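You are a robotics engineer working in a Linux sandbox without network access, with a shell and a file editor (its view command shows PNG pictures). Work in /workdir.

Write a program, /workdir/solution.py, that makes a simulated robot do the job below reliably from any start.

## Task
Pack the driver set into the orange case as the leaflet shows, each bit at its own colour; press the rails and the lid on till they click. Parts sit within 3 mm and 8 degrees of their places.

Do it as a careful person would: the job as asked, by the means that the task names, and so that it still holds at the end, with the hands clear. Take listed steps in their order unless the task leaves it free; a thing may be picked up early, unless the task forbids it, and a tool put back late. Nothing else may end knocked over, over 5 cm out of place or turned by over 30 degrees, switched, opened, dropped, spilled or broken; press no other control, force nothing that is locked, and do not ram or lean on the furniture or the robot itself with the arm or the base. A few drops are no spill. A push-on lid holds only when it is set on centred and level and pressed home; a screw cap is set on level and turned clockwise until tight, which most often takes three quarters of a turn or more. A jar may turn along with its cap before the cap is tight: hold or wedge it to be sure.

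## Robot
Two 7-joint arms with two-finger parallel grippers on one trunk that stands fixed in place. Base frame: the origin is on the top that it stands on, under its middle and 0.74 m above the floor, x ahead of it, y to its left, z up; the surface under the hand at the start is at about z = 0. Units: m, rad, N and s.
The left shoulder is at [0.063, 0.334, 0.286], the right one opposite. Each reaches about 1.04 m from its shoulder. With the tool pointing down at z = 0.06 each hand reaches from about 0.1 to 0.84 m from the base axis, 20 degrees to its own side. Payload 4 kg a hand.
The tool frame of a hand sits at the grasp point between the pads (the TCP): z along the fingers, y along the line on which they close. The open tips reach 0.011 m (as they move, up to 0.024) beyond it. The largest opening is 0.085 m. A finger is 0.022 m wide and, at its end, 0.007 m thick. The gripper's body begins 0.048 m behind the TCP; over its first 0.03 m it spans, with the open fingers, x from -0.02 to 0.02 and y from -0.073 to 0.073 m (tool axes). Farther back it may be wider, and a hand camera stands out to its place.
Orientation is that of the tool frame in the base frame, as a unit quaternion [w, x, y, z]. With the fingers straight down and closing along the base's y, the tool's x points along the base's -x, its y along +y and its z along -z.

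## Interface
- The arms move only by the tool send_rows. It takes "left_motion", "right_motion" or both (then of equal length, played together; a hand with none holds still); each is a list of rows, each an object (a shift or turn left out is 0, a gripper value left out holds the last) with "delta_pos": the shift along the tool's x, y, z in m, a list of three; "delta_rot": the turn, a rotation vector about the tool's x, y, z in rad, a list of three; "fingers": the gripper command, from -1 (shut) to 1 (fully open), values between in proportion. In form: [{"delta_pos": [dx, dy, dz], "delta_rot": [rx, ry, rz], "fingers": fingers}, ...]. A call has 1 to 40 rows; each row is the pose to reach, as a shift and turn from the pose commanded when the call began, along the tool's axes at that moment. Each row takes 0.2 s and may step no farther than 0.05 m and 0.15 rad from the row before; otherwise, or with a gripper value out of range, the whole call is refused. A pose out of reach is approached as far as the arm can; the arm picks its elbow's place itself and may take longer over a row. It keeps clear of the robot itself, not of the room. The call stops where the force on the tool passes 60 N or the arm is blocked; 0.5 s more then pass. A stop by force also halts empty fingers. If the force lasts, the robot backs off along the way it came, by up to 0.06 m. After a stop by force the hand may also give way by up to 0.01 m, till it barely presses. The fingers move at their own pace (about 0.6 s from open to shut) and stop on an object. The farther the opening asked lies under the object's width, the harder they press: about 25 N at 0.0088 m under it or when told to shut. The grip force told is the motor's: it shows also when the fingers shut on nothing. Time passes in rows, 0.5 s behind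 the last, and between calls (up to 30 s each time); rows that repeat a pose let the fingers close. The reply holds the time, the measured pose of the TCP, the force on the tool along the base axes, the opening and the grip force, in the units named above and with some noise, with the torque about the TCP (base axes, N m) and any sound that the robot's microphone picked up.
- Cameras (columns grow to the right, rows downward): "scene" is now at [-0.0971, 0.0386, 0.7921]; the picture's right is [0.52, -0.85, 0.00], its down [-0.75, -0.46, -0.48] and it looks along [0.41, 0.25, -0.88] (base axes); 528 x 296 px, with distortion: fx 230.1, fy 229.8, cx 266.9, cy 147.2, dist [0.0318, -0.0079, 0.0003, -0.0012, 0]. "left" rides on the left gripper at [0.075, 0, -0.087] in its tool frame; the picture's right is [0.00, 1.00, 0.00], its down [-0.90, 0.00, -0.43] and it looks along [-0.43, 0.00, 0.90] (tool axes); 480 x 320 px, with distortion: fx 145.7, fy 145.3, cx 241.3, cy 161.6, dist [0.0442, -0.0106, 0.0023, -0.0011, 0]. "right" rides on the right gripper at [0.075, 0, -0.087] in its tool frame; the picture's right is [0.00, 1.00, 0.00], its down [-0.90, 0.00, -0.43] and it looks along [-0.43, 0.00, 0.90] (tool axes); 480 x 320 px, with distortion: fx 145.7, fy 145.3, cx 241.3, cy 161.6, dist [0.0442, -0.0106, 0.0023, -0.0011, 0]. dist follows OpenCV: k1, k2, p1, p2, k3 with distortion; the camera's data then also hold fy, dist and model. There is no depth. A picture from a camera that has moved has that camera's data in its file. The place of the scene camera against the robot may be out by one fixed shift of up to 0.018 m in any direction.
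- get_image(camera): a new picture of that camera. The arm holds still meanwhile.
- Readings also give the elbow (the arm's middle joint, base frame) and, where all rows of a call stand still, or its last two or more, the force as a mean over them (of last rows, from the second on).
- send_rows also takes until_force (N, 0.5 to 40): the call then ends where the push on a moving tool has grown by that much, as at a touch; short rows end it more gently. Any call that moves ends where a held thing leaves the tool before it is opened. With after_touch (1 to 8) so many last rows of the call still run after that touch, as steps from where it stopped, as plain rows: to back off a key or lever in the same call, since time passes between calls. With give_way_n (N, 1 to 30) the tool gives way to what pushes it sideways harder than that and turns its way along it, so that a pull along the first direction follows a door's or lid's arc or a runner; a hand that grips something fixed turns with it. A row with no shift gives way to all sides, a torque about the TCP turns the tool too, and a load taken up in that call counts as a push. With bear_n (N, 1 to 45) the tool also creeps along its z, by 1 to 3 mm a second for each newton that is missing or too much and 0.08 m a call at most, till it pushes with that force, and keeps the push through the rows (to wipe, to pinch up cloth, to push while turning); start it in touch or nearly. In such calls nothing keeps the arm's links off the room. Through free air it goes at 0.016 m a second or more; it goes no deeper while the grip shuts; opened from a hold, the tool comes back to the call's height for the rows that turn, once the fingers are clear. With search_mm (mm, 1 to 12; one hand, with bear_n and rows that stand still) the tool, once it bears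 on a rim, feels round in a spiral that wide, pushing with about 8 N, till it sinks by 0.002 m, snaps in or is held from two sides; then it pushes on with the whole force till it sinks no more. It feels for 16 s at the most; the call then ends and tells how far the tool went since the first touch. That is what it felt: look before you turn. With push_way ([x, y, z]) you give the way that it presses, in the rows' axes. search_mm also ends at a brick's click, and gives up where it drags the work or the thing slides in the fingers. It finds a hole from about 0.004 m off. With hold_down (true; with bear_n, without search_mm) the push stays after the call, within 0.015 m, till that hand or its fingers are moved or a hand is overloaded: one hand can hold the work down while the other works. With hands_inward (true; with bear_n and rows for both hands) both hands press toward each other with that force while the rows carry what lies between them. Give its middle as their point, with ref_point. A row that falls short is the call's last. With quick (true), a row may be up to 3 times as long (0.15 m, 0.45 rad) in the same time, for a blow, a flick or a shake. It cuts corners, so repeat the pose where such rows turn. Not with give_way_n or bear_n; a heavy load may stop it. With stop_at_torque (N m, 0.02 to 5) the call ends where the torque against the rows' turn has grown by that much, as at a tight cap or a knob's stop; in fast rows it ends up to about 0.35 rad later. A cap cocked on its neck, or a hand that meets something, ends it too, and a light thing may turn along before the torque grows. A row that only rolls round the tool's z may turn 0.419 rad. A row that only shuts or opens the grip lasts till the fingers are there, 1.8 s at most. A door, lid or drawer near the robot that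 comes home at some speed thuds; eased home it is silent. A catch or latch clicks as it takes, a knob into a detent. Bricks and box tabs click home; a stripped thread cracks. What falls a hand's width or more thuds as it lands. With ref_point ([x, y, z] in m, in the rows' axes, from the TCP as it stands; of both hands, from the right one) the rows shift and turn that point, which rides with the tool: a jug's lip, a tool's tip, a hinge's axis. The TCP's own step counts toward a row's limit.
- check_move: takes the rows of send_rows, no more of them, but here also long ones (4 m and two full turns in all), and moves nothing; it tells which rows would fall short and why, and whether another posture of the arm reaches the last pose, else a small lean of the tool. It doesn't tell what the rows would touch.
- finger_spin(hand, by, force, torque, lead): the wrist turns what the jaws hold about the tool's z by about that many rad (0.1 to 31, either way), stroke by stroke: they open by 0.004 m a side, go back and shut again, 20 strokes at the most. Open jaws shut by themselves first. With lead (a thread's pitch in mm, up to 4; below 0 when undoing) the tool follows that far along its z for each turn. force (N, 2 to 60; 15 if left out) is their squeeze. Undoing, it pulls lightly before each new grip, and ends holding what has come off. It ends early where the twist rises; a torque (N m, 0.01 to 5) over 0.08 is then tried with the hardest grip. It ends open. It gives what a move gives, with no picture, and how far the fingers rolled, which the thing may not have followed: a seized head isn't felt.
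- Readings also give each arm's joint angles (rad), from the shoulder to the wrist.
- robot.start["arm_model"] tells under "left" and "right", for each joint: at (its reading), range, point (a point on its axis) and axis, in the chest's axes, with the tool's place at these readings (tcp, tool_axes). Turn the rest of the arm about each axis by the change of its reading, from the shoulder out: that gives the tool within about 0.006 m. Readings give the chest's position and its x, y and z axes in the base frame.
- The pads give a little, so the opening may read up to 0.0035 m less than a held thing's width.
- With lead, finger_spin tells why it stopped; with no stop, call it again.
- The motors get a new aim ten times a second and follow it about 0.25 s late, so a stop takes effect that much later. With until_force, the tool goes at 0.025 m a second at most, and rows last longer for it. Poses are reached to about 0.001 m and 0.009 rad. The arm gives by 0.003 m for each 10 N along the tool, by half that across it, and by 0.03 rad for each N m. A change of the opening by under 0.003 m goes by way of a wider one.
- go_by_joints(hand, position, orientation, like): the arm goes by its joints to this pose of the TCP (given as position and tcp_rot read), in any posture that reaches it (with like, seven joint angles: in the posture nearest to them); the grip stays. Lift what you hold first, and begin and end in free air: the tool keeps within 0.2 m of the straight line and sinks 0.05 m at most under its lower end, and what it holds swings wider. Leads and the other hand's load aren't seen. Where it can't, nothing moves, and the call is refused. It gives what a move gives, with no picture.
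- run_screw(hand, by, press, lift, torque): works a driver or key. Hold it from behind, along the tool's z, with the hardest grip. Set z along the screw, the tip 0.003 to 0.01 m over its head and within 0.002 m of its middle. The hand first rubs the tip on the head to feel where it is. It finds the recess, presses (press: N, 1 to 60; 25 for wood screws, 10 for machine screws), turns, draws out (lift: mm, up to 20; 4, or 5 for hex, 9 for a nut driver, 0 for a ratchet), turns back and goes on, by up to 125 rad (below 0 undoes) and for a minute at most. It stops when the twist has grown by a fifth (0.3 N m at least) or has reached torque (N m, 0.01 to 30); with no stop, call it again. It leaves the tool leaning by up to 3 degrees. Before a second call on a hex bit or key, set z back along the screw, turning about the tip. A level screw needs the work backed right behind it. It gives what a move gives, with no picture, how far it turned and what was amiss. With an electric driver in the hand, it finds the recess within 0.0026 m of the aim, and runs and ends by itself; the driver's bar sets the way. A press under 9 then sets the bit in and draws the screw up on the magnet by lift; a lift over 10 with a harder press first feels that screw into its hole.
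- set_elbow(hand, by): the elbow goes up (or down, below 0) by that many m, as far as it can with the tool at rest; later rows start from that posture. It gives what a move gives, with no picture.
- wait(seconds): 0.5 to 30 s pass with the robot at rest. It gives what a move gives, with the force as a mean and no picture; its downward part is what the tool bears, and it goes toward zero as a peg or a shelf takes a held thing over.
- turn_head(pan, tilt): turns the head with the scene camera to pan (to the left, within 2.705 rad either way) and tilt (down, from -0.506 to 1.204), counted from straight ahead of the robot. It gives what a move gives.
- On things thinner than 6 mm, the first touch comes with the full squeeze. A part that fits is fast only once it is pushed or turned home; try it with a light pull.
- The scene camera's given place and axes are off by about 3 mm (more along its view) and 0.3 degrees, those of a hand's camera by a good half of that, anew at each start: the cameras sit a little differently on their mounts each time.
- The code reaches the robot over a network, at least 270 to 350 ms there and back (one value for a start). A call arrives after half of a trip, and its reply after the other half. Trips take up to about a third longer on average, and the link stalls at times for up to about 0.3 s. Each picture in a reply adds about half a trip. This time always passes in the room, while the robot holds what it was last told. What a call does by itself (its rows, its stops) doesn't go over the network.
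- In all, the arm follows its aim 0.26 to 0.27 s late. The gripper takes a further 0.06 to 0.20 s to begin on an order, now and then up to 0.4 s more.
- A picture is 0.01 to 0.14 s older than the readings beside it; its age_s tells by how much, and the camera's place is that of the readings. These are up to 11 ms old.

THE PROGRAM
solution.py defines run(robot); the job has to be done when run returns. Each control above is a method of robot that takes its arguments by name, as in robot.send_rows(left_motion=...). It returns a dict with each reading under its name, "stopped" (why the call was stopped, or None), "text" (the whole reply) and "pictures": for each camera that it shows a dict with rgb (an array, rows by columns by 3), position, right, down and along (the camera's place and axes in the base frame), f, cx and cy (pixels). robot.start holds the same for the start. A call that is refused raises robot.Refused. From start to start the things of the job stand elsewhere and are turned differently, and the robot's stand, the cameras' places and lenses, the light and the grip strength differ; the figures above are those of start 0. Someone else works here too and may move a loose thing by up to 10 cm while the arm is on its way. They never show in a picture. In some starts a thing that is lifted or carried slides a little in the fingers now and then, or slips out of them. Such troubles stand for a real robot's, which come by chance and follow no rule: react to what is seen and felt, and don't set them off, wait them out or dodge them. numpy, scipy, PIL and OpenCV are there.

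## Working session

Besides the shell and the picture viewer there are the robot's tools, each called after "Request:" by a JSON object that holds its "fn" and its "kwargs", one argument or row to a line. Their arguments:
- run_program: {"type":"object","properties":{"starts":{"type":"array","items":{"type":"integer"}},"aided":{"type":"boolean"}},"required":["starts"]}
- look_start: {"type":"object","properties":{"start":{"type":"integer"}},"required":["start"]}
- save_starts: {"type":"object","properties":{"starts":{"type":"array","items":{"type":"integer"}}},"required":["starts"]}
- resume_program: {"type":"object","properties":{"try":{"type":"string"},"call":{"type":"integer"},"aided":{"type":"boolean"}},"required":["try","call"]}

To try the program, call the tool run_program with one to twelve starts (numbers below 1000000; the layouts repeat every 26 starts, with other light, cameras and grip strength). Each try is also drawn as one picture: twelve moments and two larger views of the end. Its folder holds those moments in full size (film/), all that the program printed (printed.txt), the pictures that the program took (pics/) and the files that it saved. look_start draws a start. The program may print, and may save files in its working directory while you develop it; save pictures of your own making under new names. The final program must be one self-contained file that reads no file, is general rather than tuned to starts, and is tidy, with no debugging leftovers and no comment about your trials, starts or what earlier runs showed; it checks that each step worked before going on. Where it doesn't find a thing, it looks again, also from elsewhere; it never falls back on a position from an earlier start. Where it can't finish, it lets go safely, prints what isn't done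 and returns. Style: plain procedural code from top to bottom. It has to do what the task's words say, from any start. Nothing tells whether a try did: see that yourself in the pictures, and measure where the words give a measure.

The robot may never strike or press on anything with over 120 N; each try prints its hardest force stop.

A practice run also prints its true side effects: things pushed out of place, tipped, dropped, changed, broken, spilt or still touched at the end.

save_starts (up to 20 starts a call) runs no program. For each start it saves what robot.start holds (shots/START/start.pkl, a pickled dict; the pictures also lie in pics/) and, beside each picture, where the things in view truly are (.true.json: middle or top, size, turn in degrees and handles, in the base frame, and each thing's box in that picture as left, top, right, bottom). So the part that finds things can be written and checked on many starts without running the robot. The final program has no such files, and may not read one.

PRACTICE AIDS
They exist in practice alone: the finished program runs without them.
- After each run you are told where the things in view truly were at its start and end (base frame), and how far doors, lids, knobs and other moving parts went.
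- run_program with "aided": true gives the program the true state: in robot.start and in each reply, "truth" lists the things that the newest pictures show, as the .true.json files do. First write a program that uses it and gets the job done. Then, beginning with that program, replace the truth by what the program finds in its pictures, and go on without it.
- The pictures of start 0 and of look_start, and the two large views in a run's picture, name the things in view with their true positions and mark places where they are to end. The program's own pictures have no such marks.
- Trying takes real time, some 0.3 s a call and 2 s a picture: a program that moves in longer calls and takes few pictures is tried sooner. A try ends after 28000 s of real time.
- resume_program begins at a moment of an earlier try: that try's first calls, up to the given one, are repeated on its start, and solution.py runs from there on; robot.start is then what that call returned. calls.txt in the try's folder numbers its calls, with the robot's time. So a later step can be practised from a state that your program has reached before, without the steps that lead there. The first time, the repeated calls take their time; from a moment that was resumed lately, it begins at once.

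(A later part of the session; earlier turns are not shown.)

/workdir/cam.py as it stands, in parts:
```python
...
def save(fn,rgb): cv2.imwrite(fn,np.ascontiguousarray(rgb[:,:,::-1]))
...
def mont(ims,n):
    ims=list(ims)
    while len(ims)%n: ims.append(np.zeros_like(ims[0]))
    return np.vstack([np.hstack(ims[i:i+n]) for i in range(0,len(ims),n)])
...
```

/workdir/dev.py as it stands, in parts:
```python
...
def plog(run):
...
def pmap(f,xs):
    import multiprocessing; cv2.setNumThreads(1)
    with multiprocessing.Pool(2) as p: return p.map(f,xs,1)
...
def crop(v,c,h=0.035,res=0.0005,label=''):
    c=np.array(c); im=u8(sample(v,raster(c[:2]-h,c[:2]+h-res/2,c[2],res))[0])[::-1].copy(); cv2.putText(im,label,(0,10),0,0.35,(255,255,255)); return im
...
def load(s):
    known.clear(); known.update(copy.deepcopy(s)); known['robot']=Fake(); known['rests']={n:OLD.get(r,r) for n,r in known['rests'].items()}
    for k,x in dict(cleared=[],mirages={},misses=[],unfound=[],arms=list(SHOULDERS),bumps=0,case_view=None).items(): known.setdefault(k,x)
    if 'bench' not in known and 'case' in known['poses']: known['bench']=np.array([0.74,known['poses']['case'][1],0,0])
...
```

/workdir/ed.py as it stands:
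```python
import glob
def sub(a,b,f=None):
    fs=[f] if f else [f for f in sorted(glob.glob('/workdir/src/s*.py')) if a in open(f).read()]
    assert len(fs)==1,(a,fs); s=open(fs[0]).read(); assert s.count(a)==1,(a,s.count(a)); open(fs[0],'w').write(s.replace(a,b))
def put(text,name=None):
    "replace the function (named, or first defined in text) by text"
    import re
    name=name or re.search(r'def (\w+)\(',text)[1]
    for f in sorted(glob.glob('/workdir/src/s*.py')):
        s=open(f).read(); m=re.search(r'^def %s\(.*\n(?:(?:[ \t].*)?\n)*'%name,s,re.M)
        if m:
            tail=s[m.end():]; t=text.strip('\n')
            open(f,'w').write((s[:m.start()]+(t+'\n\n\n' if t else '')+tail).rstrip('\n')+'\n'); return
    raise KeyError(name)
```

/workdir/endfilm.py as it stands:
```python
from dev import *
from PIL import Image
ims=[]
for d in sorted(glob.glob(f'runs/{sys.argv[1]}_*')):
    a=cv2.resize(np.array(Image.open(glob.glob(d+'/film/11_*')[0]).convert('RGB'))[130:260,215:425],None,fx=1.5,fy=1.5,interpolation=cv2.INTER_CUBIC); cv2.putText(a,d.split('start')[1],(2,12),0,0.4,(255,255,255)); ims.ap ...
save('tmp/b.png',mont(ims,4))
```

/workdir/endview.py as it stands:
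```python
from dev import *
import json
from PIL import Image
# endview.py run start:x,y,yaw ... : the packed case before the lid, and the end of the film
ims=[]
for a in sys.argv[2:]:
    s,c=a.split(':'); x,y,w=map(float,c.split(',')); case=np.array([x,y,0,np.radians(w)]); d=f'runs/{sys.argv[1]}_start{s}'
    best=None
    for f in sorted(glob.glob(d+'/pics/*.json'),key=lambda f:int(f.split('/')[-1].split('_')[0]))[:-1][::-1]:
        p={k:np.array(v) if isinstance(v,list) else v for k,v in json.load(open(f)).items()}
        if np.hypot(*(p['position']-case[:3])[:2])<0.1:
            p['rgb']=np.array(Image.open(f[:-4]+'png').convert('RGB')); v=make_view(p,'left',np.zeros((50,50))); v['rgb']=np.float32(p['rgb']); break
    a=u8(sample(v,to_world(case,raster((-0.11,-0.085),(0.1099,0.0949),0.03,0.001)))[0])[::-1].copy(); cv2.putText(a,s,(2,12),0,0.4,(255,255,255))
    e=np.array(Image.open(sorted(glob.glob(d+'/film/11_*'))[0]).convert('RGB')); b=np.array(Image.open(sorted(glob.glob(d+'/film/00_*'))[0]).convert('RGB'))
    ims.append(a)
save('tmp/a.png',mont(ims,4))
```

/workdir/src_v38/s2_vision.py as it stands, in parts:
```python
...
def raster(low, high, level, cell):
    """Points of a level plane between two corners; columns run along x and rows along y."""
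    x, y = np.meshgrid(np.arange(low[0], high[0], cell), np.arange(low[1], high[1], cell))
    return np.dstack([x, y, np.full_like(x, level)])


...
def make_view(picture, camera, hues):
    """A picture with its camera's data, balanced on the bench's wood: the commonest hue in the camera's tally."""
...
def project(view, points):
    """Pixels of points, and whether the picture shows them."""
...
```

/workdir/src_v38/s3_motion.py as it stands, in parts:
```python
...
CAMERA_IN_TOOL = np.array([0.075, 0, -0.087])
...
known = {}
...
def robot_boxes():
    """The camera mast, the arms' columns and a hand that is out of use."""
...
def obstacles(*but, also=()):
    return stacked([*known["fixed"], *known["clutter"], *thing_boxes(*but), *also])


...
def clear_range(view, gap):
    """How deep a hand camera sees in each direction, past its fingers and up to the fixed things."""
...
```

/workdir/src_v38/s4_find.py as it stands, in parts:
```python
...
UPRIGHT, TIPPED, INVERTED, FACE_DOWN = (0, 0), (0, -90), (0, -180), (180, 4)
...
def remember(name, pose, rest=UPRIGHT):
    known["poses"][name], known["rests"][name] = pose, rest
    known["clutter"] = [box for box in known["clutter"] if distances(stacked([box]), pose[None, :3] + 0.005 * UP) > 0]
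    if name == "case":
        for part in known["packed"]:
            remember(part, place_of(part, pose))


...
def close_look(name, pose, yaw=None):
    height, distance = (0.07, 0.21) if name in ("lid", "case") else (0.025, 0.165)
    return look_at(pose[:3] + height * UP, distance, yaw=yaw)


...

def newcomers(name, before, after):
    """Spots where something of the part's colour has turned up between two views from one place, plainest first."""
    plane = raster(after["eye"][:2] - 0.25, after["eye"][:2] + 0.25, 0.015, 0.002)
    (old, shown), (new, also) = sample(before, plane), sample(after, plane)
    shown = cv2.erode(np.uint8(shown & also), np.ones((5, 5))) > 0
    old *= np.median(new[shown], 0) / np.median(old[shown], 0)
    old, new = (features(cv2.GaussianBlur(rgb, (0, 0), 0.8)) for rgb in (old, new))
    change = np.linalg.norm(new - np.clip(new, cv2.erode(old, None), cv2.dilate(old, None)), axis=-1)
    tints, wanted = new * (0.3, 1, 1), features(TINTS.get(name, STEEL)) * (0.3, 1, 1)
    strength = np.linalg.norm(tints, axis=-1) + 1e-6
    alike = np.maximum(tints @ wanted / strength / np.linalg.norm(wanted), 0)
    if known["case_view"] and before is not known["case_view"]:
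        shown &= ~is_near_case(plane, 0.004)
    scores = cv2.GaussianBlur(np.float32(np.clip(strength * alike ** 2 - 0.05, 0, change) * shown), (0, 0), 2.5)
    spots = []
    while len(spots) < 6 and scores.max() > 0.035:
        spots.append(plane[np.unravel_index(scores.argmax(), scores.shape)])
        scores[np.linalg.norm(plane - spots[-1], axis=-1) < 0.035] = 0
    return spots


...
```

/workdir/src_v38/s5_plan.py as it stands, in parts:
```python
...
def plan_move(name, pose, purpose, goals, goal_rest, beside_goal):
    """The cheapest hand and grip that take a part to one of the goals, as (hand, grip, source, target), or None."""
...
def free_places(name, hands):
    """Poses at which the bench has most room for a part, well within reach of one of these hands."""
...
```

View /workdir/tmp/b.png

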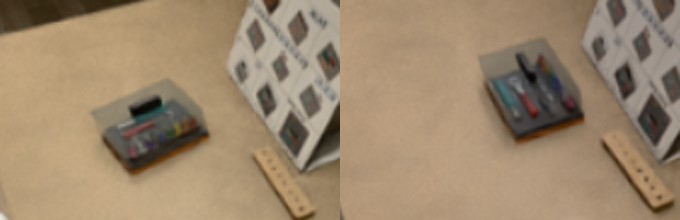

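Request:
{"fn": "run_program", "kwargs": {
  "starts": [676024,728025,780001,832002,884003,936005,78006,130007,182008,234009,286010,338011]
}}

```text
start 676024: the program ran to its end; ended at 1258 s after 526 calls; force stops 0; side effects: none; picture: runs/039_start676024/film.png
truly, at the start (base frame, m): orange driver case middle [0.348, 0.279, 0.01], turned -90.0 degrees; red collar bit middle [0.417, -0.046, 0.033], turned -99.0 degrees; orange collar bit middle [0.429, 0.031, 0.033], turned -99.0 degrees; yellow collar bit middle [0.409, -0.097, 0.033], turned -99.0 degrees; green collar bit middle [0.437, 0.083, 0.033], turned -99.0 degrees; blue collar bit middle [0.425, 0.006, 0.033], turned -99.0 degrees; purple collar bit middle [0.413, -0.071, 0.033], turned -99.0 degrees; white collar bit middle [0.433, 0.057, 0.033], turned -99.0 degrees; pink collar bit middle [0.421, -0.02, 0.033], turned -99.0 degrees; eight millimetre socket middle [0.265, -0.156, 0.014], turned -88.0 degrees; ten millimetre socket middle [0.358, 0.05, 0.014], turned -135.0 degrees; twelve millimetre socket middle [0.261, 0.05, 0.014], turned 102.0 degrees; fourteen millimetre socket middle [0.386, -0.171, 0.014], turned -145.0 degrees; seventeen millimetre socket middle [0.456, 0.137, 0.014], turned -137.0 degrees; extension bar middle [0.264, 0.008, 0.027], turned -110.0 degrees; ratchet middle [0.201, 0.31, 0.012], turned 68.0 degrees
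truly, at the end (base frame, m): orange driver case middle [0.348, 0.279, 0.01], turned -90.0 degrees; red collar bit middle [0.402, 0.356, 0.045], turned -90.0 degrees; orange collar bit middle [0.402, 0.336, 0.045], turned -90.0 degrees; yellow collar bit middle [0.402, 0.316, 0.045], turned -91.0 degrees; green collar bit middle [0.402, 0.295, 0.045], turned -90.0 degrees; blue collar bit middle [0.402, 0.275, 0.045], turned -90.0 degrees; purple collar bit middle [0.402, 0.243, 0.045], turned -45.0 degrees; white collar bit middle [0.402, 0.224, 0.045], turned -75.0 degrees; pink collar bit middle [0.402, 0.203, 0.045], turned -45.0 degrees; eight millimetre socket middle [0.364, 0.355, 0.024], turned 2.0 degrees; ten millimetre socket middle [0.364, 0.33, 0.024], turned -90.0 degrees; twelve millimetre socket middle [0.364, 0.301, 0.024], turned 120.0 degrees; fourteen millimetre socket middle [0.364, 0.271, 0.024], turned -109.0 degrees; seventeen millimetre socket middle [0.364, 0.239, 0.024], turned -147.0 degrees; ratchet middle [0.329, 0.279, 0.026], turned -90.0 degrees; teal bit driver middle [0.297, 0.282, 0.025], turned -90.0 degrees
The socket 14 has slipped out of the fingers.
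The set is packed and the lid is on.

start 728025: the program ran to its end; ended at 1652 s after 632 calls; force stops 0; side effects: none; picture: runs/039_start728025/film.png
truly, at the start (base frame, m): orange driver case middle [0.405, 0.162, 0.01], turned -82.0 degrees; red collar bit middle [0.461, -0.109, 0.033], turned -90.0 degrees; orange collar bit middle [0.461, -0.031, 0.033], turned -90.0 degrees; yellow collar bit middle [0.461, -0.161, 0.033], turned -90.0 degrees; green collar bit middle [0.461, 0.021, 0.033], turned -90.0 degrees; blue collar bit middle [0.461, -0.057, 0.033], turned -90.0 degrees; purple collar bit middle [0.461, -0.135, 0.033], turned -90.0 degrees; white collar bit middle [0.461, -0.005, 0.033], turned -90.0 degrees; pink collar bit middle [0.461, -0.083, 0.033], turned -90.0 degrees; eight millimetre socket middle [0.181, -0.044, 0.014], turned 63.0 degrees; ten millimetre socket middle [0.165, 0.081, 0.014], turned -168.0 degrees; twelve millimetre socket middle [0.312, -0.146, 0.014], turned -83.0 degrees; fourteen millimetre socket middle [0.233, 0.078, 0.014], turned -160.0 degrees; seventeen millimetre socket middle [0.23, -0.226, 0.014], turned -38.0 degrees; extension bar middle [0.404, -0.086, 0.027], turned -106.0 degrees; ratchet middle [0.438, -0.263, 0.012], turned -10.0 degrees
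truly, at the end (base frame, m): orange driver case middle [0.405, 0.162, 0.01], turned -82.0 degrees; red collar bit middle [0.448, 0.245, 0.045], turned -82.0 degrees; orange collar bit middle [0.451, 0.226, 0.045], turned -94.0 degrees; yellow collar bit middle [0.454, 0.206, 0.045], turned -82.0 degrees; green collar bit middle [0.457, 0.186, 0.045], turned -82.0 degrees; blue collar bit middle [0.46, 0.166, 0.045], turned -82.0 degrees; purple collar bit middle [0.464, 0.135, 0.045], turned -110.0 degrees; white collar bit middle [0.467, 0.114, 0.045], turned -97.0 degrees; pink collar bit middle [0.47, 0.095, 0.045], turned -98.0 degrees; twelve millimetre socket middle [0.418, 0.186, 0.024], turned -102.0 degrees; fourteen millimetre socket middle [0.423, 0.157, 0.024], turned -163.0 degrees; seventeen millimetre socket middle [0.427, 0.124, 0.024], turned 38.0 degrees; extension bar middle [0.432, 0.091, 0.037], turned -38.0 degrees; ratchet middle [0.387, 0.159, 0.026], turned -82.0 degrees; teal bit driver middle [0.354, 0.157, 0.025], turned -82.0 degrees; long bit rail middle [0.454, 0.205, 0.021], turned -82.0 degrees
The socket 14 has slipped out of the fingers.
The socket 14 has slipped out of the fingers.
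The set is packed and the lid is on.

start 780001: the program ran to its end; ended at 1070 s after 462 calls; force stops 0; side effects: none; picture: runs/039_start780001/film.png
truly, at the start (base frame, m): orange driver case middle [0.33, 0.184, 0.01], turned -95.0 degrees; red collar bit middle [0.454, -0.181, 0.033], turned -99.0 degrees; orange collar bit middle [0.465, -0.104, 0.033], turned -99.0 degrees; yellow collar bit middle [0.446, -0.232, 0.033], turned -99.0 degrees; green collar bit middle [0.473, -0.052, 0.033], turned -99.0 degrees; blue collar bit middle [0.461, -0.129, 0.033], turned -99.0 degrees; purple collar bit middle [0.45, -0.207, 0.033], turned -99.0 degrees; white collar bit middle [0.469, -0.078, 0.033], turned -99.0 degrees; pink collar bit middle [0.458, -0.155, 0.033], turned -99.0 degrees; eight millimetre socket middle [0.524, -0.003, 0.014], turned -162.0 degrees; ten millimetre socket middle [0.388, -0.201, 0.014], turned 67.0 degrees; twelve millimetre socket middle [0.48, 0.152, 0.014], turned -29.0 degrees; fourteen millimetre socket middle [0.214, -0.225, 0.014], turned -71.0 degrees; seventeen millimetre socket middle [0.213, -0.11, 0.014], turned 1.0 degrees; extension bar middle [0.259, -0.113, 0.027], turned -77.0 degrees; ratchet middle [0.189, 0.017, 0.012], turned 143.0 degrees
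truly, at the end (base frame, m): orange driver case middle [0.33, 0.184, 0.01], turned -95.0 degrees; red collar bit middle [0.39, 0.256, 0.045], turned -95.0 degrees; orange collar bit middle [0.388, 0.235, 0.045], turned -93.0 degrees; yellow collar bit middle [0.387, 0.216, 0.045], turned -95.0 degrees; green collar bit middle [0.386, 0.196, 0.045], turned -95.0 degrees; blue collar bit middle [0.383, 0.176, 0.045], turned -95.0 degrees; purple collar bit middle [0.38, 0.144, 0.045], turned -95.0 degrees; white collar bit middle [0.379, 0.124, 0.045], turned -95.0 degrees; pink collar bit middle [0.378, 0.104, 0.045], turned -95.0 degrees; eight millimetre socket middle [0.352, 0.259, 0.024], turned -154.0 degrees; ten millimetre socket middle [0.351, 0.233, 0.024], turned 116.0 degrees; twelve millimetre socket middle [0.348, 0.205, 0.024], turned -20.0 degrees; fourteen millimetre socket middle [0.345, 0.175, 0.024], turned 4.0 degrees; seventeen millimetre socket middle [0.342, 0.143, 0.024], turned 58.0 degrees; ratchet middle [0.311, 0.186, 0.026], turned -94.0 degrees; teal bit driver middle [0.279, 0.191, 0.025], turned -95.0 degrees
The set is packed and the lid is on.

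start 832002: the program ran to its end; ended at 1188 s after 483 calls; force stops 0; side effects: none; picture: runs/039_start832002/film.png
truly, at the start (base frame, m): orange driver case middle [0.386, 0.196, 0.01], turned -73.0 degrees; red collar bit middle [0.455, -0.162, 0.033], turned -94.0 degrees; orange collar bit middle [0.461, -0.084, 0.033], turned -94.0 degrees; yellow collar bit middle [0.452, -0.214, 0.033], turned -94.0 degrees; green collar bit middle [0.464, -0.032, 0.033], turned -94.0 degrees; blue collar bit middle [0.459, -0.11, 0.033], turned -94.0 degrees; purple collar bit middle [0.454, -0.188, 0.033], turned -94.0 degrees; white collar bit middle [0.462, -0.058, 0.033], turned -94.0 degrees; pink collar bit middle [0.457, -0.136, 0.033], turned -94.0 degrees; ten millimetre socket middle [0.29, -0.168, 0.014], turned -161.0 degrees; twelve millimetre socket middle [0.29, 0.021, 0.014], turned 173.0 degrees; fourteen millimetre socket middle [0.332, 0.011, 0.014], turned 163.0 degrees; seventeen millimetre socket middle [0.389, -0.023, 0.014], turned -71.0 degrees; ratchet middle [0.204, 0.094, 0.012], turned -174.0 degrees; teal bit driver middle [0.35, -0.091, 0.011], turned 23.0 degrees; long bit rail middle [0.18, 0.337, 0.011], turned 140.0 degrees
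truly, at the end (base frame, m): orange driver case middle [0.386, 0.196, 0.01], turned -73.0 degrees; red collar bit middle [0.416, 0.285, 0.045], turned -73.0 degrees; orange collar bit middle [0.422, 0.265, 0.045], turned -73.0 degrees; yellow collar bit middle [0.427, 0.246, 0.045], turned -73.0 degrees; green collar bit middle [0.432, 0.227, 0.045], turned -72.0 degrees; blue collar bit middle [0.439, 0.208, 0.045], turned -74.0 degrees; purple collar bit middle [0.448, 0.177, 0.045], turned -43.0 degrees; white collar bit middle [0.454, 0.159, 0.045], turned -41.0 degrees; pink collar bit middle [0.46, 0.139, 0.045], turned -43.0 degrees; fourteen millimetre socket middle [0.404, 0.193, 0.024], turned -163.0 degrees; seventeen millimetre socket middle [0.413, 0.162, 0.024], turned -14.0 degrees; extension bar middle [0.423, 0.13, 0.037], turned -109.0 degrees; ratchet middle [0.367, 0.19, 0.026], turned -73.0 degrees; teal bit driver middle [0.336, 0.183, 0.025], turned -73.0 degrees; long bit rail middle [0.427, 0.246, 0.021], turned -73.0 degrees; short bit rail middle [0.454, 0.158, 0.021], turned -73.0 degrees
The set is packed and the lid is on.

start 884003: the program ran to its end; ended at 1370 s after 540 calls; force stops 0; side effects: none; picture: runs/039_start884003/film.png
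truly, at the start (base frame, m): orange driver case middle [0.405, 0.172, 0.01], turned -97.0 degrees; red collar bit middle [0.414, -0.18, 0.033], turned -83.0 degrees; orange collar bit middle [0.404, -0.103, 0.033], turned -83.0 degrees; yellow collar bit middle [0.42, -0.232, 0.033], turned -83.0 degrees; green collar bit middle [0.398, -0.051, 0.033], turned -83.0 degrees; blue collar bit middle [0.408, -0.129, 0.033], turned -83.0 degrees; purple collar bit middle [0.417, -0.206, 0.033], turned -83.0 degrees; white collar bit middle [0.401, -0.077, 0.033], turned -83.0 degrees; pink collar bit middle [0.411, -0.155, 0.033], turned -83.0 degrees; eight millimetre socket middle [0.271, 0.163, 0.014], turned -100.0 degrees; ten millimetre socket middle [0.089, -0.143, 0.014], turned 131.0 degrees; twelve millimetre socket middle [0.262, 0.108, 0.014], turned -150.0 degrees; fourteen millimetre socket middle [0.5, -0.235, 0.014], turned -55.0 degrees; seventeen millimetre socket middle [0.251, 0.334, 0.014], turned -96.0 degrees; extension bar middle [0.331, -0.144, 0.027], turned -55.0 degrees; ratchet middle [0.1, 0.023, 0.012], turned -61.0 degrees
truly, at the end (base frame, m): orange driver case middle [0.405, 0.172, 0.01], turned -97.0 degrees; red collar bit middle [0.467, 0.242, 0.045], turned -97.0 degrees; orange collar bit middle [0.465, 0.222, 0.045], turned -97.0 degrees; yellow collar bit middle [0.462, 0.202, 0.045], turned -97.0 degrees; green collar bit middle [0.461, 0.182, 0.045], turned -98.0 degrees; blue collar bit middle [0.458, 0.162, 0.045], turned -97.0 degrees; purple collar bit middle [0.454, 0.13, 0.045], turned -52.0 degrees; white collar bit middle [0.452, 0.111, 0.045], turned -53.0 degrees; pink collar bit middle [0.449, 0.09, 0.045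], turned -52.0 degrees; twelve millimetre socket middle [0.424, 0.192, 0.024], turned -112.0 degrees; fourteen millimetre socket middle [0.42, 0.162, 0.024], turned -78.0 degrees; seventeen millimetre socket middle [0.416, 0.129, 0.024], turned -97.0 degrees; extension bar middle [0.412, 0.097, 0.037], turned -32.0 degrees; ratchet middle [0.386, 0.174, 0.026], turned -96.0 degrees; teal bit driver middle [0.354, 0.179, 0.025], turned -97.0 degrees; long bit rail middle [0.463, 0.201, 0.021], turned -97.0 degrees
The set is packed and the lid is on.

start 936005: the program ran to its end; ended at 1334 s after 547 calls; force stops 0; side effects: none; picture: runs/039_start936005/film.png
truly, at the start (base frame, m): orange driver case middle [0.354, 0.159, 0.01], turned -92.0 degrees; red collar bit middle [0.425, -0.187, 0.033], turned -94.0 degrees; orange collar bit middle [0.431, -0.109, 0.033], turned -94.0 degrees; yellow collar bit middle [0.422, -0.239, 0.033], turned -94.0 degrees; green collar bit middle [0.434, -0.057, 0.033], turned -94.0 degrees; blue collar bit middle [0.429, -0.135, 0.033], turned -94.0 degrees; purple collar bit middle [0.424, -0.213, 0.033], turned -94.0 degrees; white collar bit middle [0.432, -0.083, 0.033], turned -94.0 degrees; pink collar bit middle [0.427, -0.161, 0.033], turned -94.0 degrees; eight millimetre socket middle [0.329, 0.022, 0.014], turned -176.0 degrees; ten millimetre socket middle [0.199, -0.179, 0.014], turned 122.0 degrees; twelve millimetre socket middle [0.493, 0.163, 0.014], turned 137.0 degrees; fourteen millimetre socket middle [0.316, -0.148, 0.014], turned 105.0 degrees; seventeen millimetre socket middle [0.38, 0.005, 0.014], turned -44.0 degrees; extension bar middle [0.252, -0.122, 0.027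], turned -80.0 degrees; ratchet middle [0.222, -0.028, 0.012], turned 176.0 degrees
truly, at the end (base frame, m): orange driver case middle [0.354, 0.159, 0.01], turned -92.0 degrees; red collar bit middle [0.41, 0.234, 0.045], turned -92.0 degrees; orange collar bit middle [0.409, 0.214, 0.045], turned -92.0 degrees; yellow collar bit middle [0.409, 0.194, 0.045], turned -92.0 degrees; green collar bit middle [0.408, 0.174, 0.045], turned -92.0 degrees; blue collar bit middle [0.408, 0.154, 0.045], turned -91.0 degrees; purple collar bit middle [0.407, 0.121, 0.045], turned -92.0 degrees; white collar bit middle [0.406, 0.101, 0.045], turned -91.0 degrees; pink collar bit middle [0.405, 0.082, 0.045], turned -91.0 degrees; fourteen millimetre socket middle [0.37, 0.151, 0.024], turned 147.0 degrees; seventeen millimetre socket middle [0.368, 0.118, 0.024], turned -33.0 degrees; extension bar middle [0.367, 0.084, 0.037], turned -22.0 degrees; ratchet middle [0.334, 0.16, 0.026], turned -91.0 degrees; teal bit driver middle [0.302, 0.162, 0.025], turned -92.0 degrees; long bit rail middle [0.409, 0.193, 0.021], turned -92.0 degrees; short bit rail middle [0.406, 0.102, 0.021], turned -92.0 degrees
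The ratchet has slipped out of the fingers.
The set is packed and the lid is on.

start 78006: the program ran to its end; ended at 3361 s after 1287 calls; force stops 0; side effects: none; picture: runs/039_start78006/film.png
truly, at the start (base frame, m): orange driver case middle [0.375, 0.167, 0.01], turned -88.0 degrees; red collar bit middle [0.425, -0.148, 0.033], turned -89.0 degrees; orange collar bit middle [0.424, -0.07, 0.033], turned -89.0 degrees; yellow collar bit middle [0.427, -0.2, 0.033], turned -89.0 degrees; green collar bit middle [0.422, -0.018, 0.033], turned -89.0 degrees; blue collar bit middle [0.424, -0.096, 0.033], turned -89.0 degrees; purple collar bit middle [0.426, -0.174, 0.033], turned -89.0 degrees; white collar bit middle [0.423, -0.044, 0.033], turned -89.0 degrees; pink collar bit middle [0.425, -0.122, 0.033], turned -89.0 degrees; eight millimetre socket middle [0.348, -0.194, 0.014], turned -144.0 degrees; ten millimetre socket middle [0.287, -0.108, 0.014], turned 144.0 degrees; twelve millimetre socket middle [0.112, 0.039, 0.014], turned 25.0 degrees; fourteen millimetre socket middle [0.267, -0.012, 0.014], turned 1.0 degrees; seventeen millimetre socket middle [0.422, 0.032, 0.014], turned -116.0 degrees; extension bar middle [0.284, -0.155, 0.027], turned -59.0 degrees; ratchet middle [0.089, -0.152, 0.012], turned -168.0 degrees
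truly, at the end (base frame, m): orange driver case middle [0.375, 0.167, 0.01], turned -88.0 degrees; red collar bit middle [0.427, 0.245, 0.045], turned -89.0 degrees; orange collar bit middle [0.427, 0.225, 0.045], turned -89.0 degrees; yellow collar bit middle [0.428, 0.204, 0.045], turned -88.0 degrees; green collar bit middle [0.428, 0.185, 0.045], turned -88.0 degrees; pink collar bit middle [0.431, 0.092, 0.045], turned -89.0 degrees; eight millimetre socket middle [0.388, 0.243, 0.024], turned -138.0 degrees; ten millimetre socket middle [0.39, 0.218, 0.024], turned 177.0 degrees; twelve millimetre socket middle [-0.03, 0.286, 0.009], turned -36.0 degrees; fourteen millimetre socket middle [0.392, 0.159, 0.024], turned 12.0 degrees; seventeen millimetre socket middle [0.392, 0.127, 0.024], turned -114.0 degrees; extension bar middle [0.393, 0.093, 0.037], turned -27.0 degrees; ratchet middle [0.356, 0.167, 0.026], turned -88.0 degrees; teal bit driver middle [0.324, 0.167, 0.025], turned -88.0 degrees; long bit rail middle [0.428, 0.205, 0.021], turned -88.0 degrees; short bit rail middle [0.431, 0.113, 0.021], turned -88.0 degrees
The socket 12 has slipped out of the fingers.
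The green has slipped out of the fingers.
Not done: socket 12, lid.

start 130007: the program ran to its end; ended at 1066 s after 453 calls; force stops 0; side effects: none; picture: runs/039_start130007/film.png
truly, at the start (base frame, m): orange driver case middle [0.364, 0.249, 0.01], turned -78.0 degrees; red collar bit middle [0.475, -0.034, 0.033], turned -90.0 degrees; orange collar bit middle [0.475, 0.044, 0.033], turned -90.0 degrees; yellow collar bit middle [0.475, -0.086, 0.033], turned -90.0 degrees; green collar bit middle [0.475, 0.096, 0.033], turned -90.0 degrees; blue collar bit middle [0.475, 0.018, 0.033], turned -90.0 degrees; purple collar bit middle [0.475, -0.06, 0.033], turned -90.0 degrees; white collar bit middle [0.475, 0.07, 0.033], turned -90.0 degrees; pink collar bit middle [0.475, -0.008, 0.033], turned -90.0 degrees; eight millimetre socket middle [0.245, 0.351, 0.014], turned -41.0 degrees; ten millimetre socket middle [0.62, -0.108, 0.014], turned -1.0 degrees; twelve millimetre socket middle [0.205, -0.051, 0.014], turned -46.0 degrees; fourteen millimetre socket middle [0.323, -0.124, 0.014], turned -45.0 degrees; seventeen millimetre socket middle [0.12, 0.09, 0.014], turned -169.0 degrees; extension bar middle [0.35, 0.019, 0.027], turned -108.0 degrees; ratchet middle [0.587, -0.009, 0.012], turned -112.0 degrees
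truly, at the end (base frame, m): orange driver case middle [0.364, 0.249, 0.01], turned -78.0 degrees; red collar bit middle [0.4, 0.336, 0.045], turned -78.0 degrees; orange collar bit middle [0.405, 0.316, 0.045], turned -78.0 degrees; yellow collar bit middle [0.409, 0.297, 0.045], turned -78.0 degrees; green collar bit middle [0.413, 0.277, 0.045], turned -77.0 degrees; blue collar bit middle [0.418, 0.258, 0.045], turned -78.0 degrees; purple collar bit middle [0.424, 0.226, 0.045], turned -92.0 degrees; white collar bit middle [0.429, 0.207, 0.045], turned -93.0 degrees; pink collar bit middle [0.433, 0.187, 0.045], turned -92.0 degrees; twelve millimetre socket middle [0.375, 0.274, 0.024], turned -132.0 degrees; fourteen millimetre socket middle [0.381, 0.245, 0.024], turned -60.0 degrees; seventeen millimetre socket middle [0.388, 0.212, 0.024], turned 139.0 degrees; extension bar middle [0.396, 0.181, 0.037], turned -126.0 degrees; ratchet middle [0.346, 0.246, 0.026], turned -78.0 degrees; teal bit driver middle [0.313, 0.24, 0.025], turned -78.0 degrees; long bit rail middle [0.409, 0.296, 0.021], turned -77.0 degrees
The set is packed and the lid is on.

start 182008: the program ran to its end; ended at 1854 s after 666 calls; force stops 0; side effects: none; picture: runs/039_start182008/film.png
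truly, at the start (base frame, m): orange driver case middle [0.384, 0.167, 0.01], turned -90.0 degrees; red collar bit middle [0.399, -0.196, 0.033], turned -99.0 degrees; orange collar bit middle [0.411, -0.119, 0.033], turned -99.0 degrees; yellow collar bit middle [0.391, -0.248, 0.033], turned -99.0 degrees; green collar bit middle [0.42, -0.068, 0.033], turned -99.0 degrees; blue collar bit middle [0.407, -0.145, 0.033], turned -99.0 degrees; purple collar bit middle [0.395, -0.222, 0.033], turned -99.0 degrees; white collar bit middle [0.416, -0.094, 0.033], turned -99.0 degrees; pink collar bit middle [0.403, -0.171, 0.033], turned -99.0 degrees; eight millimetre socket middle [0.163, -0.156, 0.014], turned -27.0 degrees; ten millimetre socket middle [0.321, -0.01, 0.014], turned -86.0 degrees; twelve millimetre socket middle [0.476, -0.056, 0.014], turned 146.0 degrees; fourteen millimetre socket middle [0.141, 0.038, 0.014], turned -174.0 degrees; seventeen millimetre socket middle [0.39, 0.014, 0.014], turned -54.0 degrees; extension bar middle [0.161, -0.122, 0.027], turned -103.0 degrees; ratchet middle [0.181, 0.279, 0.012], turned 44.0 degrees
truly, at the end (base frame, m): orange driver case middle [0.384, 0.167, 0.01], turned -90.0 degrees; red collar bit middle [0.439, 0.243, 0.045], turned -91.0 degrees; orange collar bit middle [0.439, 0.223, 0.045], turned -91.0 degrees; yellow collar bit middle [0.439, 0.203, 0.045], turned -91.0 degrees; green collar bit middle [0.438, 0.183, 0.045], turned -91.0 degrees; blue collar bit middle [0.438, 0.163, 0.045], turned -91.0 degrees; purple collar bit middle [0.438, 0.131, 0.045], turned -91.0 degrees; white collar bit middle [0.438, 0.111, 0.045], turned -91.0 degrees; pink collar bit middle [0.438, 0.091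, 0.045], turned -91.0 degrees; twelve millimetre socket middle [0.401, 0.189, 0.024], turned -164.0 degrees; fourteen millimetre socket middle [0.4, 0.16, 0.024], turned -145.0 degrees; seventeen millimetre socket middle [0.4, 0.126, 0.024], turned -31.0 degrees; extension bar middle [0.4, 0.093, 0.037], turned -44.0 degrees; ratchet middle [0.366, 0.168, 0.026], turned -90.0 degrees; teal bit driver middle [0.332, 0.17, 0.025], turned -91.0 degrees; long bit rail middle [0.438, 0.203, 0.021], turned -91.0 degrees
The set is packed and the lid is on.

start 234009: the program ran to its end; ended at 1639 s after 644 calls; force stops 0; side effects: none; picture: runs/039_start234009/film.png
truly, at the start (base frame, m): orange driver case middle [0.388, 0.369, 0.01], turned -91.0 degrees; red collar bit middle [0.365, 0.019, 0.033], turned -93.0 degrees; orange collar bit middle [0.37, 0.097, 0.033], turned -93.0 degrees; yellow collar bit middle [0.362, -0.033, 0.033], turned -93.0 degrees; green collar bit middle [0.373, 0.149, 0.033], turned -93.0 degrees; blue collar bit middle [0.368, 0.071, 0.033], turned -93.0 degrees; purple collar bit middle [0.364, -0.007, 0.033], turned -93.0 degrees; white collar bit middle [0.372, 0.123, 0.033], turned -93.0 degrees; pink collar bit middle [0.367, 0.045, 0.033], turned -93.0 degrees; eight millimetre socket middle [0.352, 0.201, 0.014], turned -17.0 degrees; ten millimetre socket middle [0.493, -0.12, 0.014], turned 137.0 degrees; twelve millimetre socket middle [0.257, 0.065, 0.014], turned -127.0 degrees; fourteen millimetre socket middle [0.452, -0.019, 0.014], turned 24.0 degrees; seventeen millimetre socket middle [0.15, 0.321, 0.014], turned -138.0 degrees; extension bar middle [0.293, 0.017, 0.027], turned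 -80.0 degrees; ratchet middle [0.071, 0.242, 0.012], turned -4.0 degrees
truly, at the end (base frame, m): orange driver case middle [0.388, 0.369, 0.01], turned -91.0 degrees; red collar bit middle [0.444, 0.444, 0.045], turned -63.0 degrees; orange collar bit middle [0.443, 0.423, 0.045], turned -91.0 degrees; yellow collar bit middle [0.443, 0.404, 0.045], turned -91.0 degrees; green collar bit middle [0.442, 0.383, 0.045], turned -91.0 degrees; blue collar bit middle [0.443, 0.364, 0.045], turned -91.0 degrees; purple collar bit middle [0.441, 0.332, 0.045], turned -125.0 degrees; white collar bit middle [0.441, 0.312, 0.045], turned -21.0 degrees; pink collar bit middle [0.441, 0.291, 0.045], turned -60.0 degrees; twelve millimetre socket middle [0.405, 0.39, 0.024], turned -92.0 degrees; fourteen millimetre socket middle [0.405, 0.36, 0.024], turned 53.0 degrees; seventeen millimetre socket middle [0.404, 0.328, 0.024], turned -61.0 degrees; extension bar middle [0.403, 0.295, 0.037], turned -36.0 degrees; ratchet middle [0.37, 0.369, 0.026], turned -91.0 degrees; teal bit driver middle [0.337, 0.371, 0.025], turned -91.0 degrees; long bit rail middle [0.443, 0.403, 0.021], turned -91.0 degrees
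The socket 8 has slipped out of the fingers.
The socket 10 has slipped out of the fingers.
The purple has slipped out of the fingers.
The set is packed and the lid is on.

start 286010: the program ran to its end; ended at 1024 s after 455 calls; force stops 0; side effects: none; picture: runs/039_start286010/film.png
truly, at the start (base frame, m): orange driver case middle [0.308, 0.21, 0.01], turned 162.0 degrees; red collar bit middle [0.469, -0.033, 0.033], turned -92.0 degrees; orange collar bit middle [0.472, 0.045, 0.033], turned -92.0 degrees; yellow collar bit middle [0.466, -0.084, 0.033], turned -92.0 degrees; green collar bit middle [0.474, 0.097, 0.033], turned -92.0 degrees; blue collar bit middle [0.471, 0.019, 0.033], turned -92.0 degrees; purple collar bit middle [0.468, -0.059, 0.033], turned -92.0 degrees; white collar bit middle [0.473, 0.071, 0.033], turned -92.0 degrees; pink collar bit middle [0.47, -0.007, 0.033], turned -92.0 degrees; eight millimetre socket middle [0.379, 0.079, 0.014], turned -105.0 degrees; ten millimetre socket middle [0.358, 0.004, 0.014], turned 111.0 degrees; twelve millimetre socket middle [0.381, -0.052, 0.014], turned -19.0 degrees; fourteen millimetre socket middle [0.414, 0.044, 0.014], turned 97.0 degrees; seventeen millimetre socket middle [0.552, -0.052, 0.014], turned -177.0 degrees; ratchet middle [0.396, -0.189, 0.012], turned -172.0 degrees; teal bit driver middle [0.056, 0.19, 0.011], turned -178.0 degrees
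truly, at the end (base frame, m): orange driver case middle [0.307, 0.21, 0.01], turned 161.0 degrees; red collar bit middle [0.362, 0.134, 0.045], turned 0.0 degrees; orange collar bit middle [0.343, 0.141, 0.045], turned -18.0 degrees; yellow collar bit middle [0.324, 0.147, 0.045], turned -18.0 degrees; green collar bit middle [0.305, 0.153, 0.045], turned -18.0 degrees; blue collar bit middle [0.287, 0.161, 0.045], turned -19.0 degrees; purple collar bit middle [0.256, 0.17, 0.045], turned -49.0 degrees; white collar bit middle [0.237, 0.177, 0.045], turned -78.0 degrees; pink collar bit middle [0.219, 0.183, 0.045], turned -77.0 degrees; eight millimetre socket middle [0.374, 0.17, 0.024], turned -62.0 degrees; ten millimetre socket middle [0.349, 0.179, 0.024], turned 137.0 degrees; twelve millimetre socket middle [0.324, 0.187, 0.024], turned 38.0 degrees; fourteen millimetre socket middle [0.295, 0.198, 0.024], turned 109.0 degrees; seventeen millimetre socket middle [0.264, 0.208, 0.024], turned -103.0 degrees; ratchet middle [0.314, 0.228, 0.026], turned 162.0 degrees; teal bit driver middle [0.325, 0.258, 0.025], turned 162.0 degrees
The set is packed and the lid is on.

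start 338011: the program ran to its end; ended at 1636 s after 608 calls; force stops 0; side effects: none; picture: runs/039_start338011/film.png
truly, at the start (base frame, m): orange driver case middle [0.24, 0.149, 0.01], turned 97.0 degrees; red collar bit middle [0.484, -0.133, 0.033], turned -90.0 degrees; orange collar bit middle [0.483, -0.055, 0.033], turned -90.0 degrees; yellow collar bit middle [0.484, -0.185, 0.033], turned -90.0 degrees; green collar bit middle [0.483, -0.003, 0.033], turned -90.0 degrees; blue collar bit middle [0.483, -0.081, 0.033], turned -90.0 degrees; purple collar bit middle [0.484, -0.159, 0.033], turned -90.0 degrees; white collar bit middle [0.483, -0.029, 0.033], turned -90.0 degrees; pink collar bit middle [0.483, -0.107, 0.033], turned -90.0 degrees; eight millimetre socket middle [0.286, -0.061, 0.014], turned 47.0 degrees; ten millimetre socket middle [0.295, -0.277, 0.014], turned -119.0 degrees; twelve millimetre socket middle [0.277, -0.174, 0.014], turned 55.0 degrees; fourteen millimetre socket middle [0.347, 0.01, 0.014], turned -141.0 degrees; seventeen millimetre socket middle [0.593, -0.118, 0.014], turned 49.0 degrees; extension bar middle [0.414, -0.118, 0.027], turned -64.0 degrees; ratchet middle [0.39, -0.274, 0.012], turned -108.0 degrees
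truly, at the end (base frame, m): orange driver case middle [0.24, 0.149, 0.01], turned 97.0 degrees; red collar bit middle [0.196, 0.067, 0.045], turned -65.0 degrees; orange collar bit middle [0.194, 0.087, 0.045], turned -83.0 degrees; yellow collar bit middle [0.19, 0.106, 0.045], turned -84.0 degrees; green collar bit middle [0.189, 0.126, 0.045], turned -84.0 degrees; blue collar bit middle [0.185, 0.147, 0.045], turned -83.0 degrees; purple collar bit middle [0.179, 0.178, 0.045], turned -84.0 degrees; white collar bit middle [0.18, 0.198, 0.045], turned -83.0 degrees; pink collar bit middle [0.178, 0.218, 0.045], turned -111.0 degrees; eight millimetre socket middle [0.233, 0.072, 0.024], turned 72.0 degrees; ten millimetre socket middle [0.23, 0.098, 0.024], turned -35.0 degrees; twelve millimetre socket middle [0.226, 0.125, 0.024], turned 35.0 degrees; fourteen millimetre socket middle [0.223, 0.155, 0.024], turned -99.0 degrees; seventeen millimetre socket middle [0.219, 0.187, 0.024], turned 168.0 degrees; ratchet middle [0.259, 0.151, 0.026], turned 97.0 degrees; teal bit driver middle [0.292, 0.153, 0.025], turned 96.0 degrees
The socket 17 has slipped out of the fingers.
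The socket 17 has slipped out of the fingers.
The set is packed and the lid is on.
```

```bash
cd /workdir && export OMP_NUM_THREADS=1; sed -i 's/\[130:260,215:425\],None,fx=1.5,fy=1.5/[130:275,215:425],None,fx=1.2,fy=1.2/' endfilm.py; python endfilm.py 039; python endview.py 039 676024:0.348,0.279,-90 728025:0.405,0.162,-82 780001:0.33,0.184,-95 832002:0.386,0.196,-73 884003:0.405,0.172,-97 936005:0.354,0.159,-92 78006:0.375,0.167,-88 130007:0.364,0.249,-78 182008:0.384,0.167,-90 234009:0.388,0.369,-91 286010:0.307,0.21,161 338011:0.24,0.149,97
python - <<'E'
from dev import *
import json
from PIL import Image
d='runs/039_start78006'; P=np.array([-0.03,0.286,0.009]); ims=[]; seq=[]
V=plog('035_start15604'); load([v for v in V if v['stack'].startswith('explore')][-1]['state']); known['fixed']=robot_boxes()
for f in sorted(glob.glob(d+'/pics/*.json'),key=lambda f:int(f.split('/')[-1].split('_')[0])):
    if 'scene' in f: continue
    p={k:np.array(v) if isinstance(v,list) else v for k,v in json.load(open(f)).items()}
    if np.hypot(*(p['position']-P)[:2])<0.45:
        p['rgb']=np.array(Image.open(f[:-4]+'png').convert('RGB')); v=make_view(p,'left',np.zeros((50,50))); v['range']=clear_range(v,0.03)
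        if project(v,P)[1]: seq.append((f.split('/')[-1][:-5],p['position'].round(2).tolist())); ims.append(crop(v,P,0.07,0.001,seq[-1][0]))
print(len(seq),seq[:30]); save('tmp/c.png',mont(ims[:16],8))
E
```

```text
33 [('046_right', [0.37, 0.28, 0.28]), ('050_right', [0.25, 0.26, 0.26]), ('071_left', [0.13, 0.63, 0.28]), ('159_right', [0.21, 0.27, 0.16]), ('197_left', [0.38, 0.18, 0.28]), ('208_left', [0.33, 0.1, 0.17]), ('245_left', [0.38, 0.15, 0.28]), ('263_left', [0.38, 0.15, 0.28]), ('280_left', [0.38, 0.15, 0.28]), ('298_right', [0.25, 0.26, 0.26]), ('308_right', [0.37, 0.28, 0.28]), ('323_left', [0.36, 0.28, 0.26]), ('432_left', [0.13, 0.63, 0.28]), ('469_left', [0.29, 0.15, 0.19]), ('471_left', [0.29, 0.18, 0.19]), ('523_left', [0.13, 0.63, 0.28]), ('564_left', [0.38, 0.15, 0.28]), ('582_right', [0.25, 0.26, 0.26]), ('656_left', [0.13, 0.64, 0.28]), ('725_left', [0.13, 0.63, 0.28]), ('864_left', [0.38, 0.18, 0.28]), ('931_left', [0.38, 0.15, 0.28]), ('949_left', [0.38, 0.15, 0.28]), ('966_left', [0.38, 0.15, 0.28]), ('983_left', [0.38, 0.15, 0.28]), ('986_left', [0.38, 0.15, 0.28]), ('1004_right', [0.25, 0.26, 0.26]), ('1013_right', [0.37, 0.28, 0.28]), ('1073_left', [0.13, 0.63, 0.28]), ('1180_left', [0.38, 0.15, 0.28])]
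```

View /workdir/tmp/a.png

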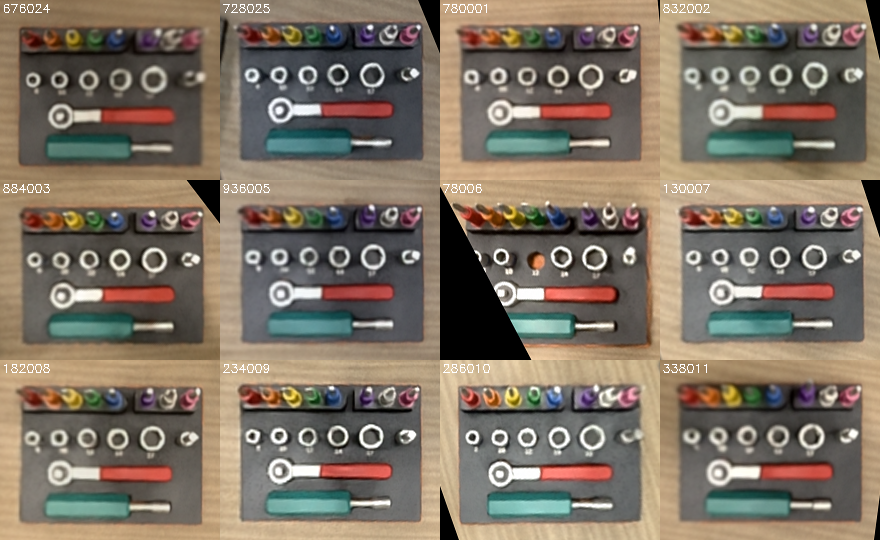

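View /workdir/tmp/b.png

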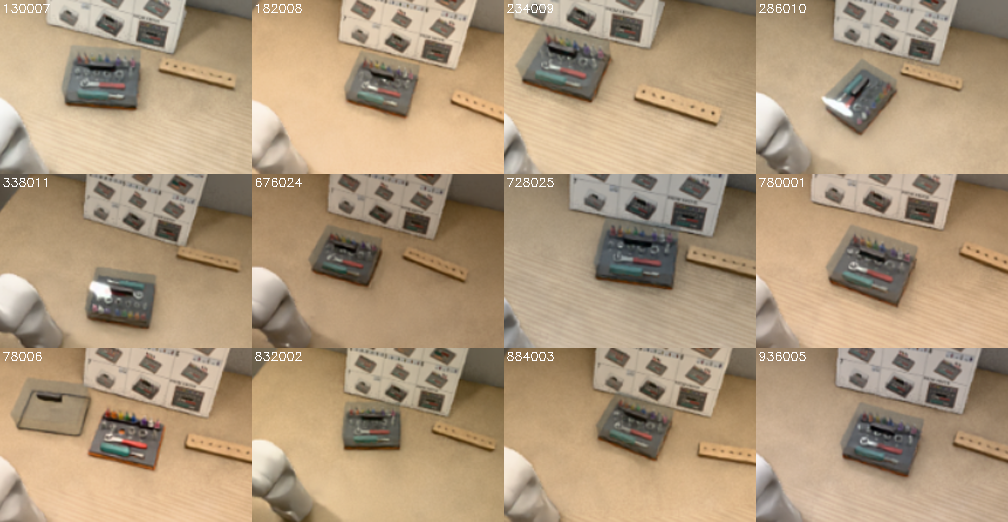

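View /workdir/tmp/c.png

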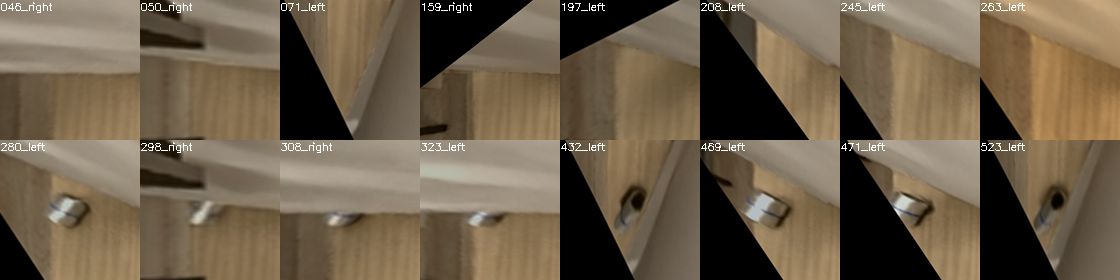

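```bash
cd /workdir && export OMP_NUM_THREADS=1 && cat > t89.py <<'E'
from dev import *
import dev
V=plog('035_start15604'); st=[v for v in V if v['stack'].startswith('explore')][-1]['state']
def one(a):
    x,y=a; out=''
    for yaw in np.radians([-36,54,144,234]):
        load(st); known['poses']={'case':np.array([0.375,0.167,0,-1.53])}; known['clutter']=[]
        remember('socket 12',np.array([x,y,0,yaw]),TIPPED); goals=free_places('socket 12',known['arms'])[:12]
        r=plan_move('socket 12',known['poses']['socket 12'],'moving',goals,TIPPED,obstacles('socket 12')); out+=' %s'%(r and (r[0][0],round(float(np.arcsin(-r[2]['axes'][2,0])),2)),)
    return a,out
for r in pmap(one,[(-0.03,0.286),(-0.03,0.2)]): print(r)
E
time timeout 500 python t89.py
```

```text
((-0.03, 0.286), " ('l', 0.6) ('l', 0.6) ('l', 0.6) ('l', 0.6)")
((-0.03, 0.2), " ('r', 0.45) ('l', 0.3) ('r', 0.45) ('l', 0.3)")
real	0m7.017s
user	0m9.675s
sys	0m0.210s
```

```bash
cd /workdir && export OMP_NUM_THREADS=1 && python - <<'E'
from ed import *
sub('''def newcomers(name, before, after):
    """Spots where something of the part's colour has turned up between two views from one place, plainest first."""
    plane = raster(after["eye"][:2] - 0.25, after["eye"][:2] + 0.25, 0.015, 0.002)''','''def newcomers(name, before, after, reach):
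    """Spots where something of the part's colour has turned up between two views from one place, plainest first."""
    plane = raster(after["eye"][:2] - reach, after["eye"][:2] + reach, 0.015, 0.002)''')
E
cat > t90.py <<'E'
from dev import *
import dev,json
from PIL import Image
d='runs/039_start78006'; P=np.array([-0.03,0.286,0.009])
V=plog('035_start15604'); load([v for v in V if v['stack'].startswith('explore')][-1]['state']); known['fixed']=robot_boxes()+[known['fixed'][-3]]
known['poses']={'case':np.array([0.375,0.167,0,-1.53])}; known['clutter']=[]; known['case_view']={'x':1}
H={h:np.zeros((50,50)) for h in('left','right')}; W=[]
for f in sorted(glob.glob(d+'/pics/*.json'),key=lambda f:int(f.split('/')[-1].split('_')[0])):
    k,h=f.split('/')[-1][:-5].split('_')
    if h=='scene' or int(k)>470: continue
    p={a:np.array(v) if isinstance(v,list) else v for a,v in json.load(open(f)).items()}
    p['rgb']=np.array(Image.open(f[:-4]+'png').convert('RGB')); v=make_view(p,h,H[h]); v['range']=clear_range(v,0.03); v['k']=int(k); W.append(v)
for v in W:
    if v['k']>=278:
        b=[w for w in W if w['k']<275 and w['camera']==v['camera'] and np.linalg.norm(w['eye']-v['eye'])<0.004]
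        if b:
            b=b[-1]; known['case_view']=b if b['k']>200 else {'x':1}
            print(v['k'],b['k'],v['eye'][:2],*[np.round(newcomers('socket 12',b,v,r),2)[...,:2].tolist() for r in(0.25,0.45)])
dev.travel=lambda h,p,a:(print('look',h,p+a@CAMERA_IN_TOOL,'pitch %.2f'%np.arcsin(-a[2,0])),1)[1]; dev.snap=lambda h:1
for q in [(0,0),(0.085,0),(-0.085,0),(0,0.085),(0,-0.085)]: print(close_look('socket 12',np.r_[P[:2]+q,0]))
E
time timeout 500 python t90.py
```

```text
280 263 [0.38 0.15] [] [[-0.03, 0.28]]
287 43 [0.37 0.1 ] [] []
290 41 [0.15 0.1 ] [[0.18, 0.04], [0.17, 0.18]] [[0.45, 0.16], [0.18, 0.04], [0.17, 0.18]]
298 50 [0.25 0.26] [] [[-0.04, 0.28]]
302 36 [ 0.37 -0.08] [] []
305 38 [ 0.14 -0.08] [] []
308 46 [0.37 0.28] [] [[-0.04, 0.28]]
311 33 [ 0.58 -0.09] [] [[0.29, 0.22], [0.29, 0.18]]
316 61 [0.35 0.46] [[0.41, 0.32], [0.42, 0.48], [0.33, 0.5], [0.42, 0.51]] [[0.41, 0.32], [0.42, 0.48], [0.33, 0.5], [0.42, 0.51]]
355 28 [ 0.37 -0.27] [] []
382 59 [0.13 0.46] [] []
386 25 [ 0.27 -0.3 ] [[0.39, -0.52]] [[0.39, -0.52]]
415 64 [0.57 0.46] [] []
421 31 [ 0.59 -0.28] [] []
425 20 [ 0.16 -0.45] [] []
429 68 [0.35 0.64] [] []
432 71 [0.13 0.63] [[0.23, 0.68], [0.26, 0.66]] [[0.23, 0.68], [-0.03, 0.28], [0.26, 0.66]]
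449 17 [ 0.38 -0.46] [[0.37, -0.52]] [[0.37, -0.52]]
453 66 [0.57 0.64] [] []
look right [-0.04  0.24  0.19] pitch -0.00
1
look right [0.05 0.22 0.21] pitch -0.30
1
look right [-0.1   0.28  0.19] pitch -0.00
1
look right [-0.07  0.41  0.19] pitch -0.00
1
look right [-0.02  0.19  0.19] pitch -0.00
1
real	0m9.361s
user	0m8.656s
sys	0m0.695s
```

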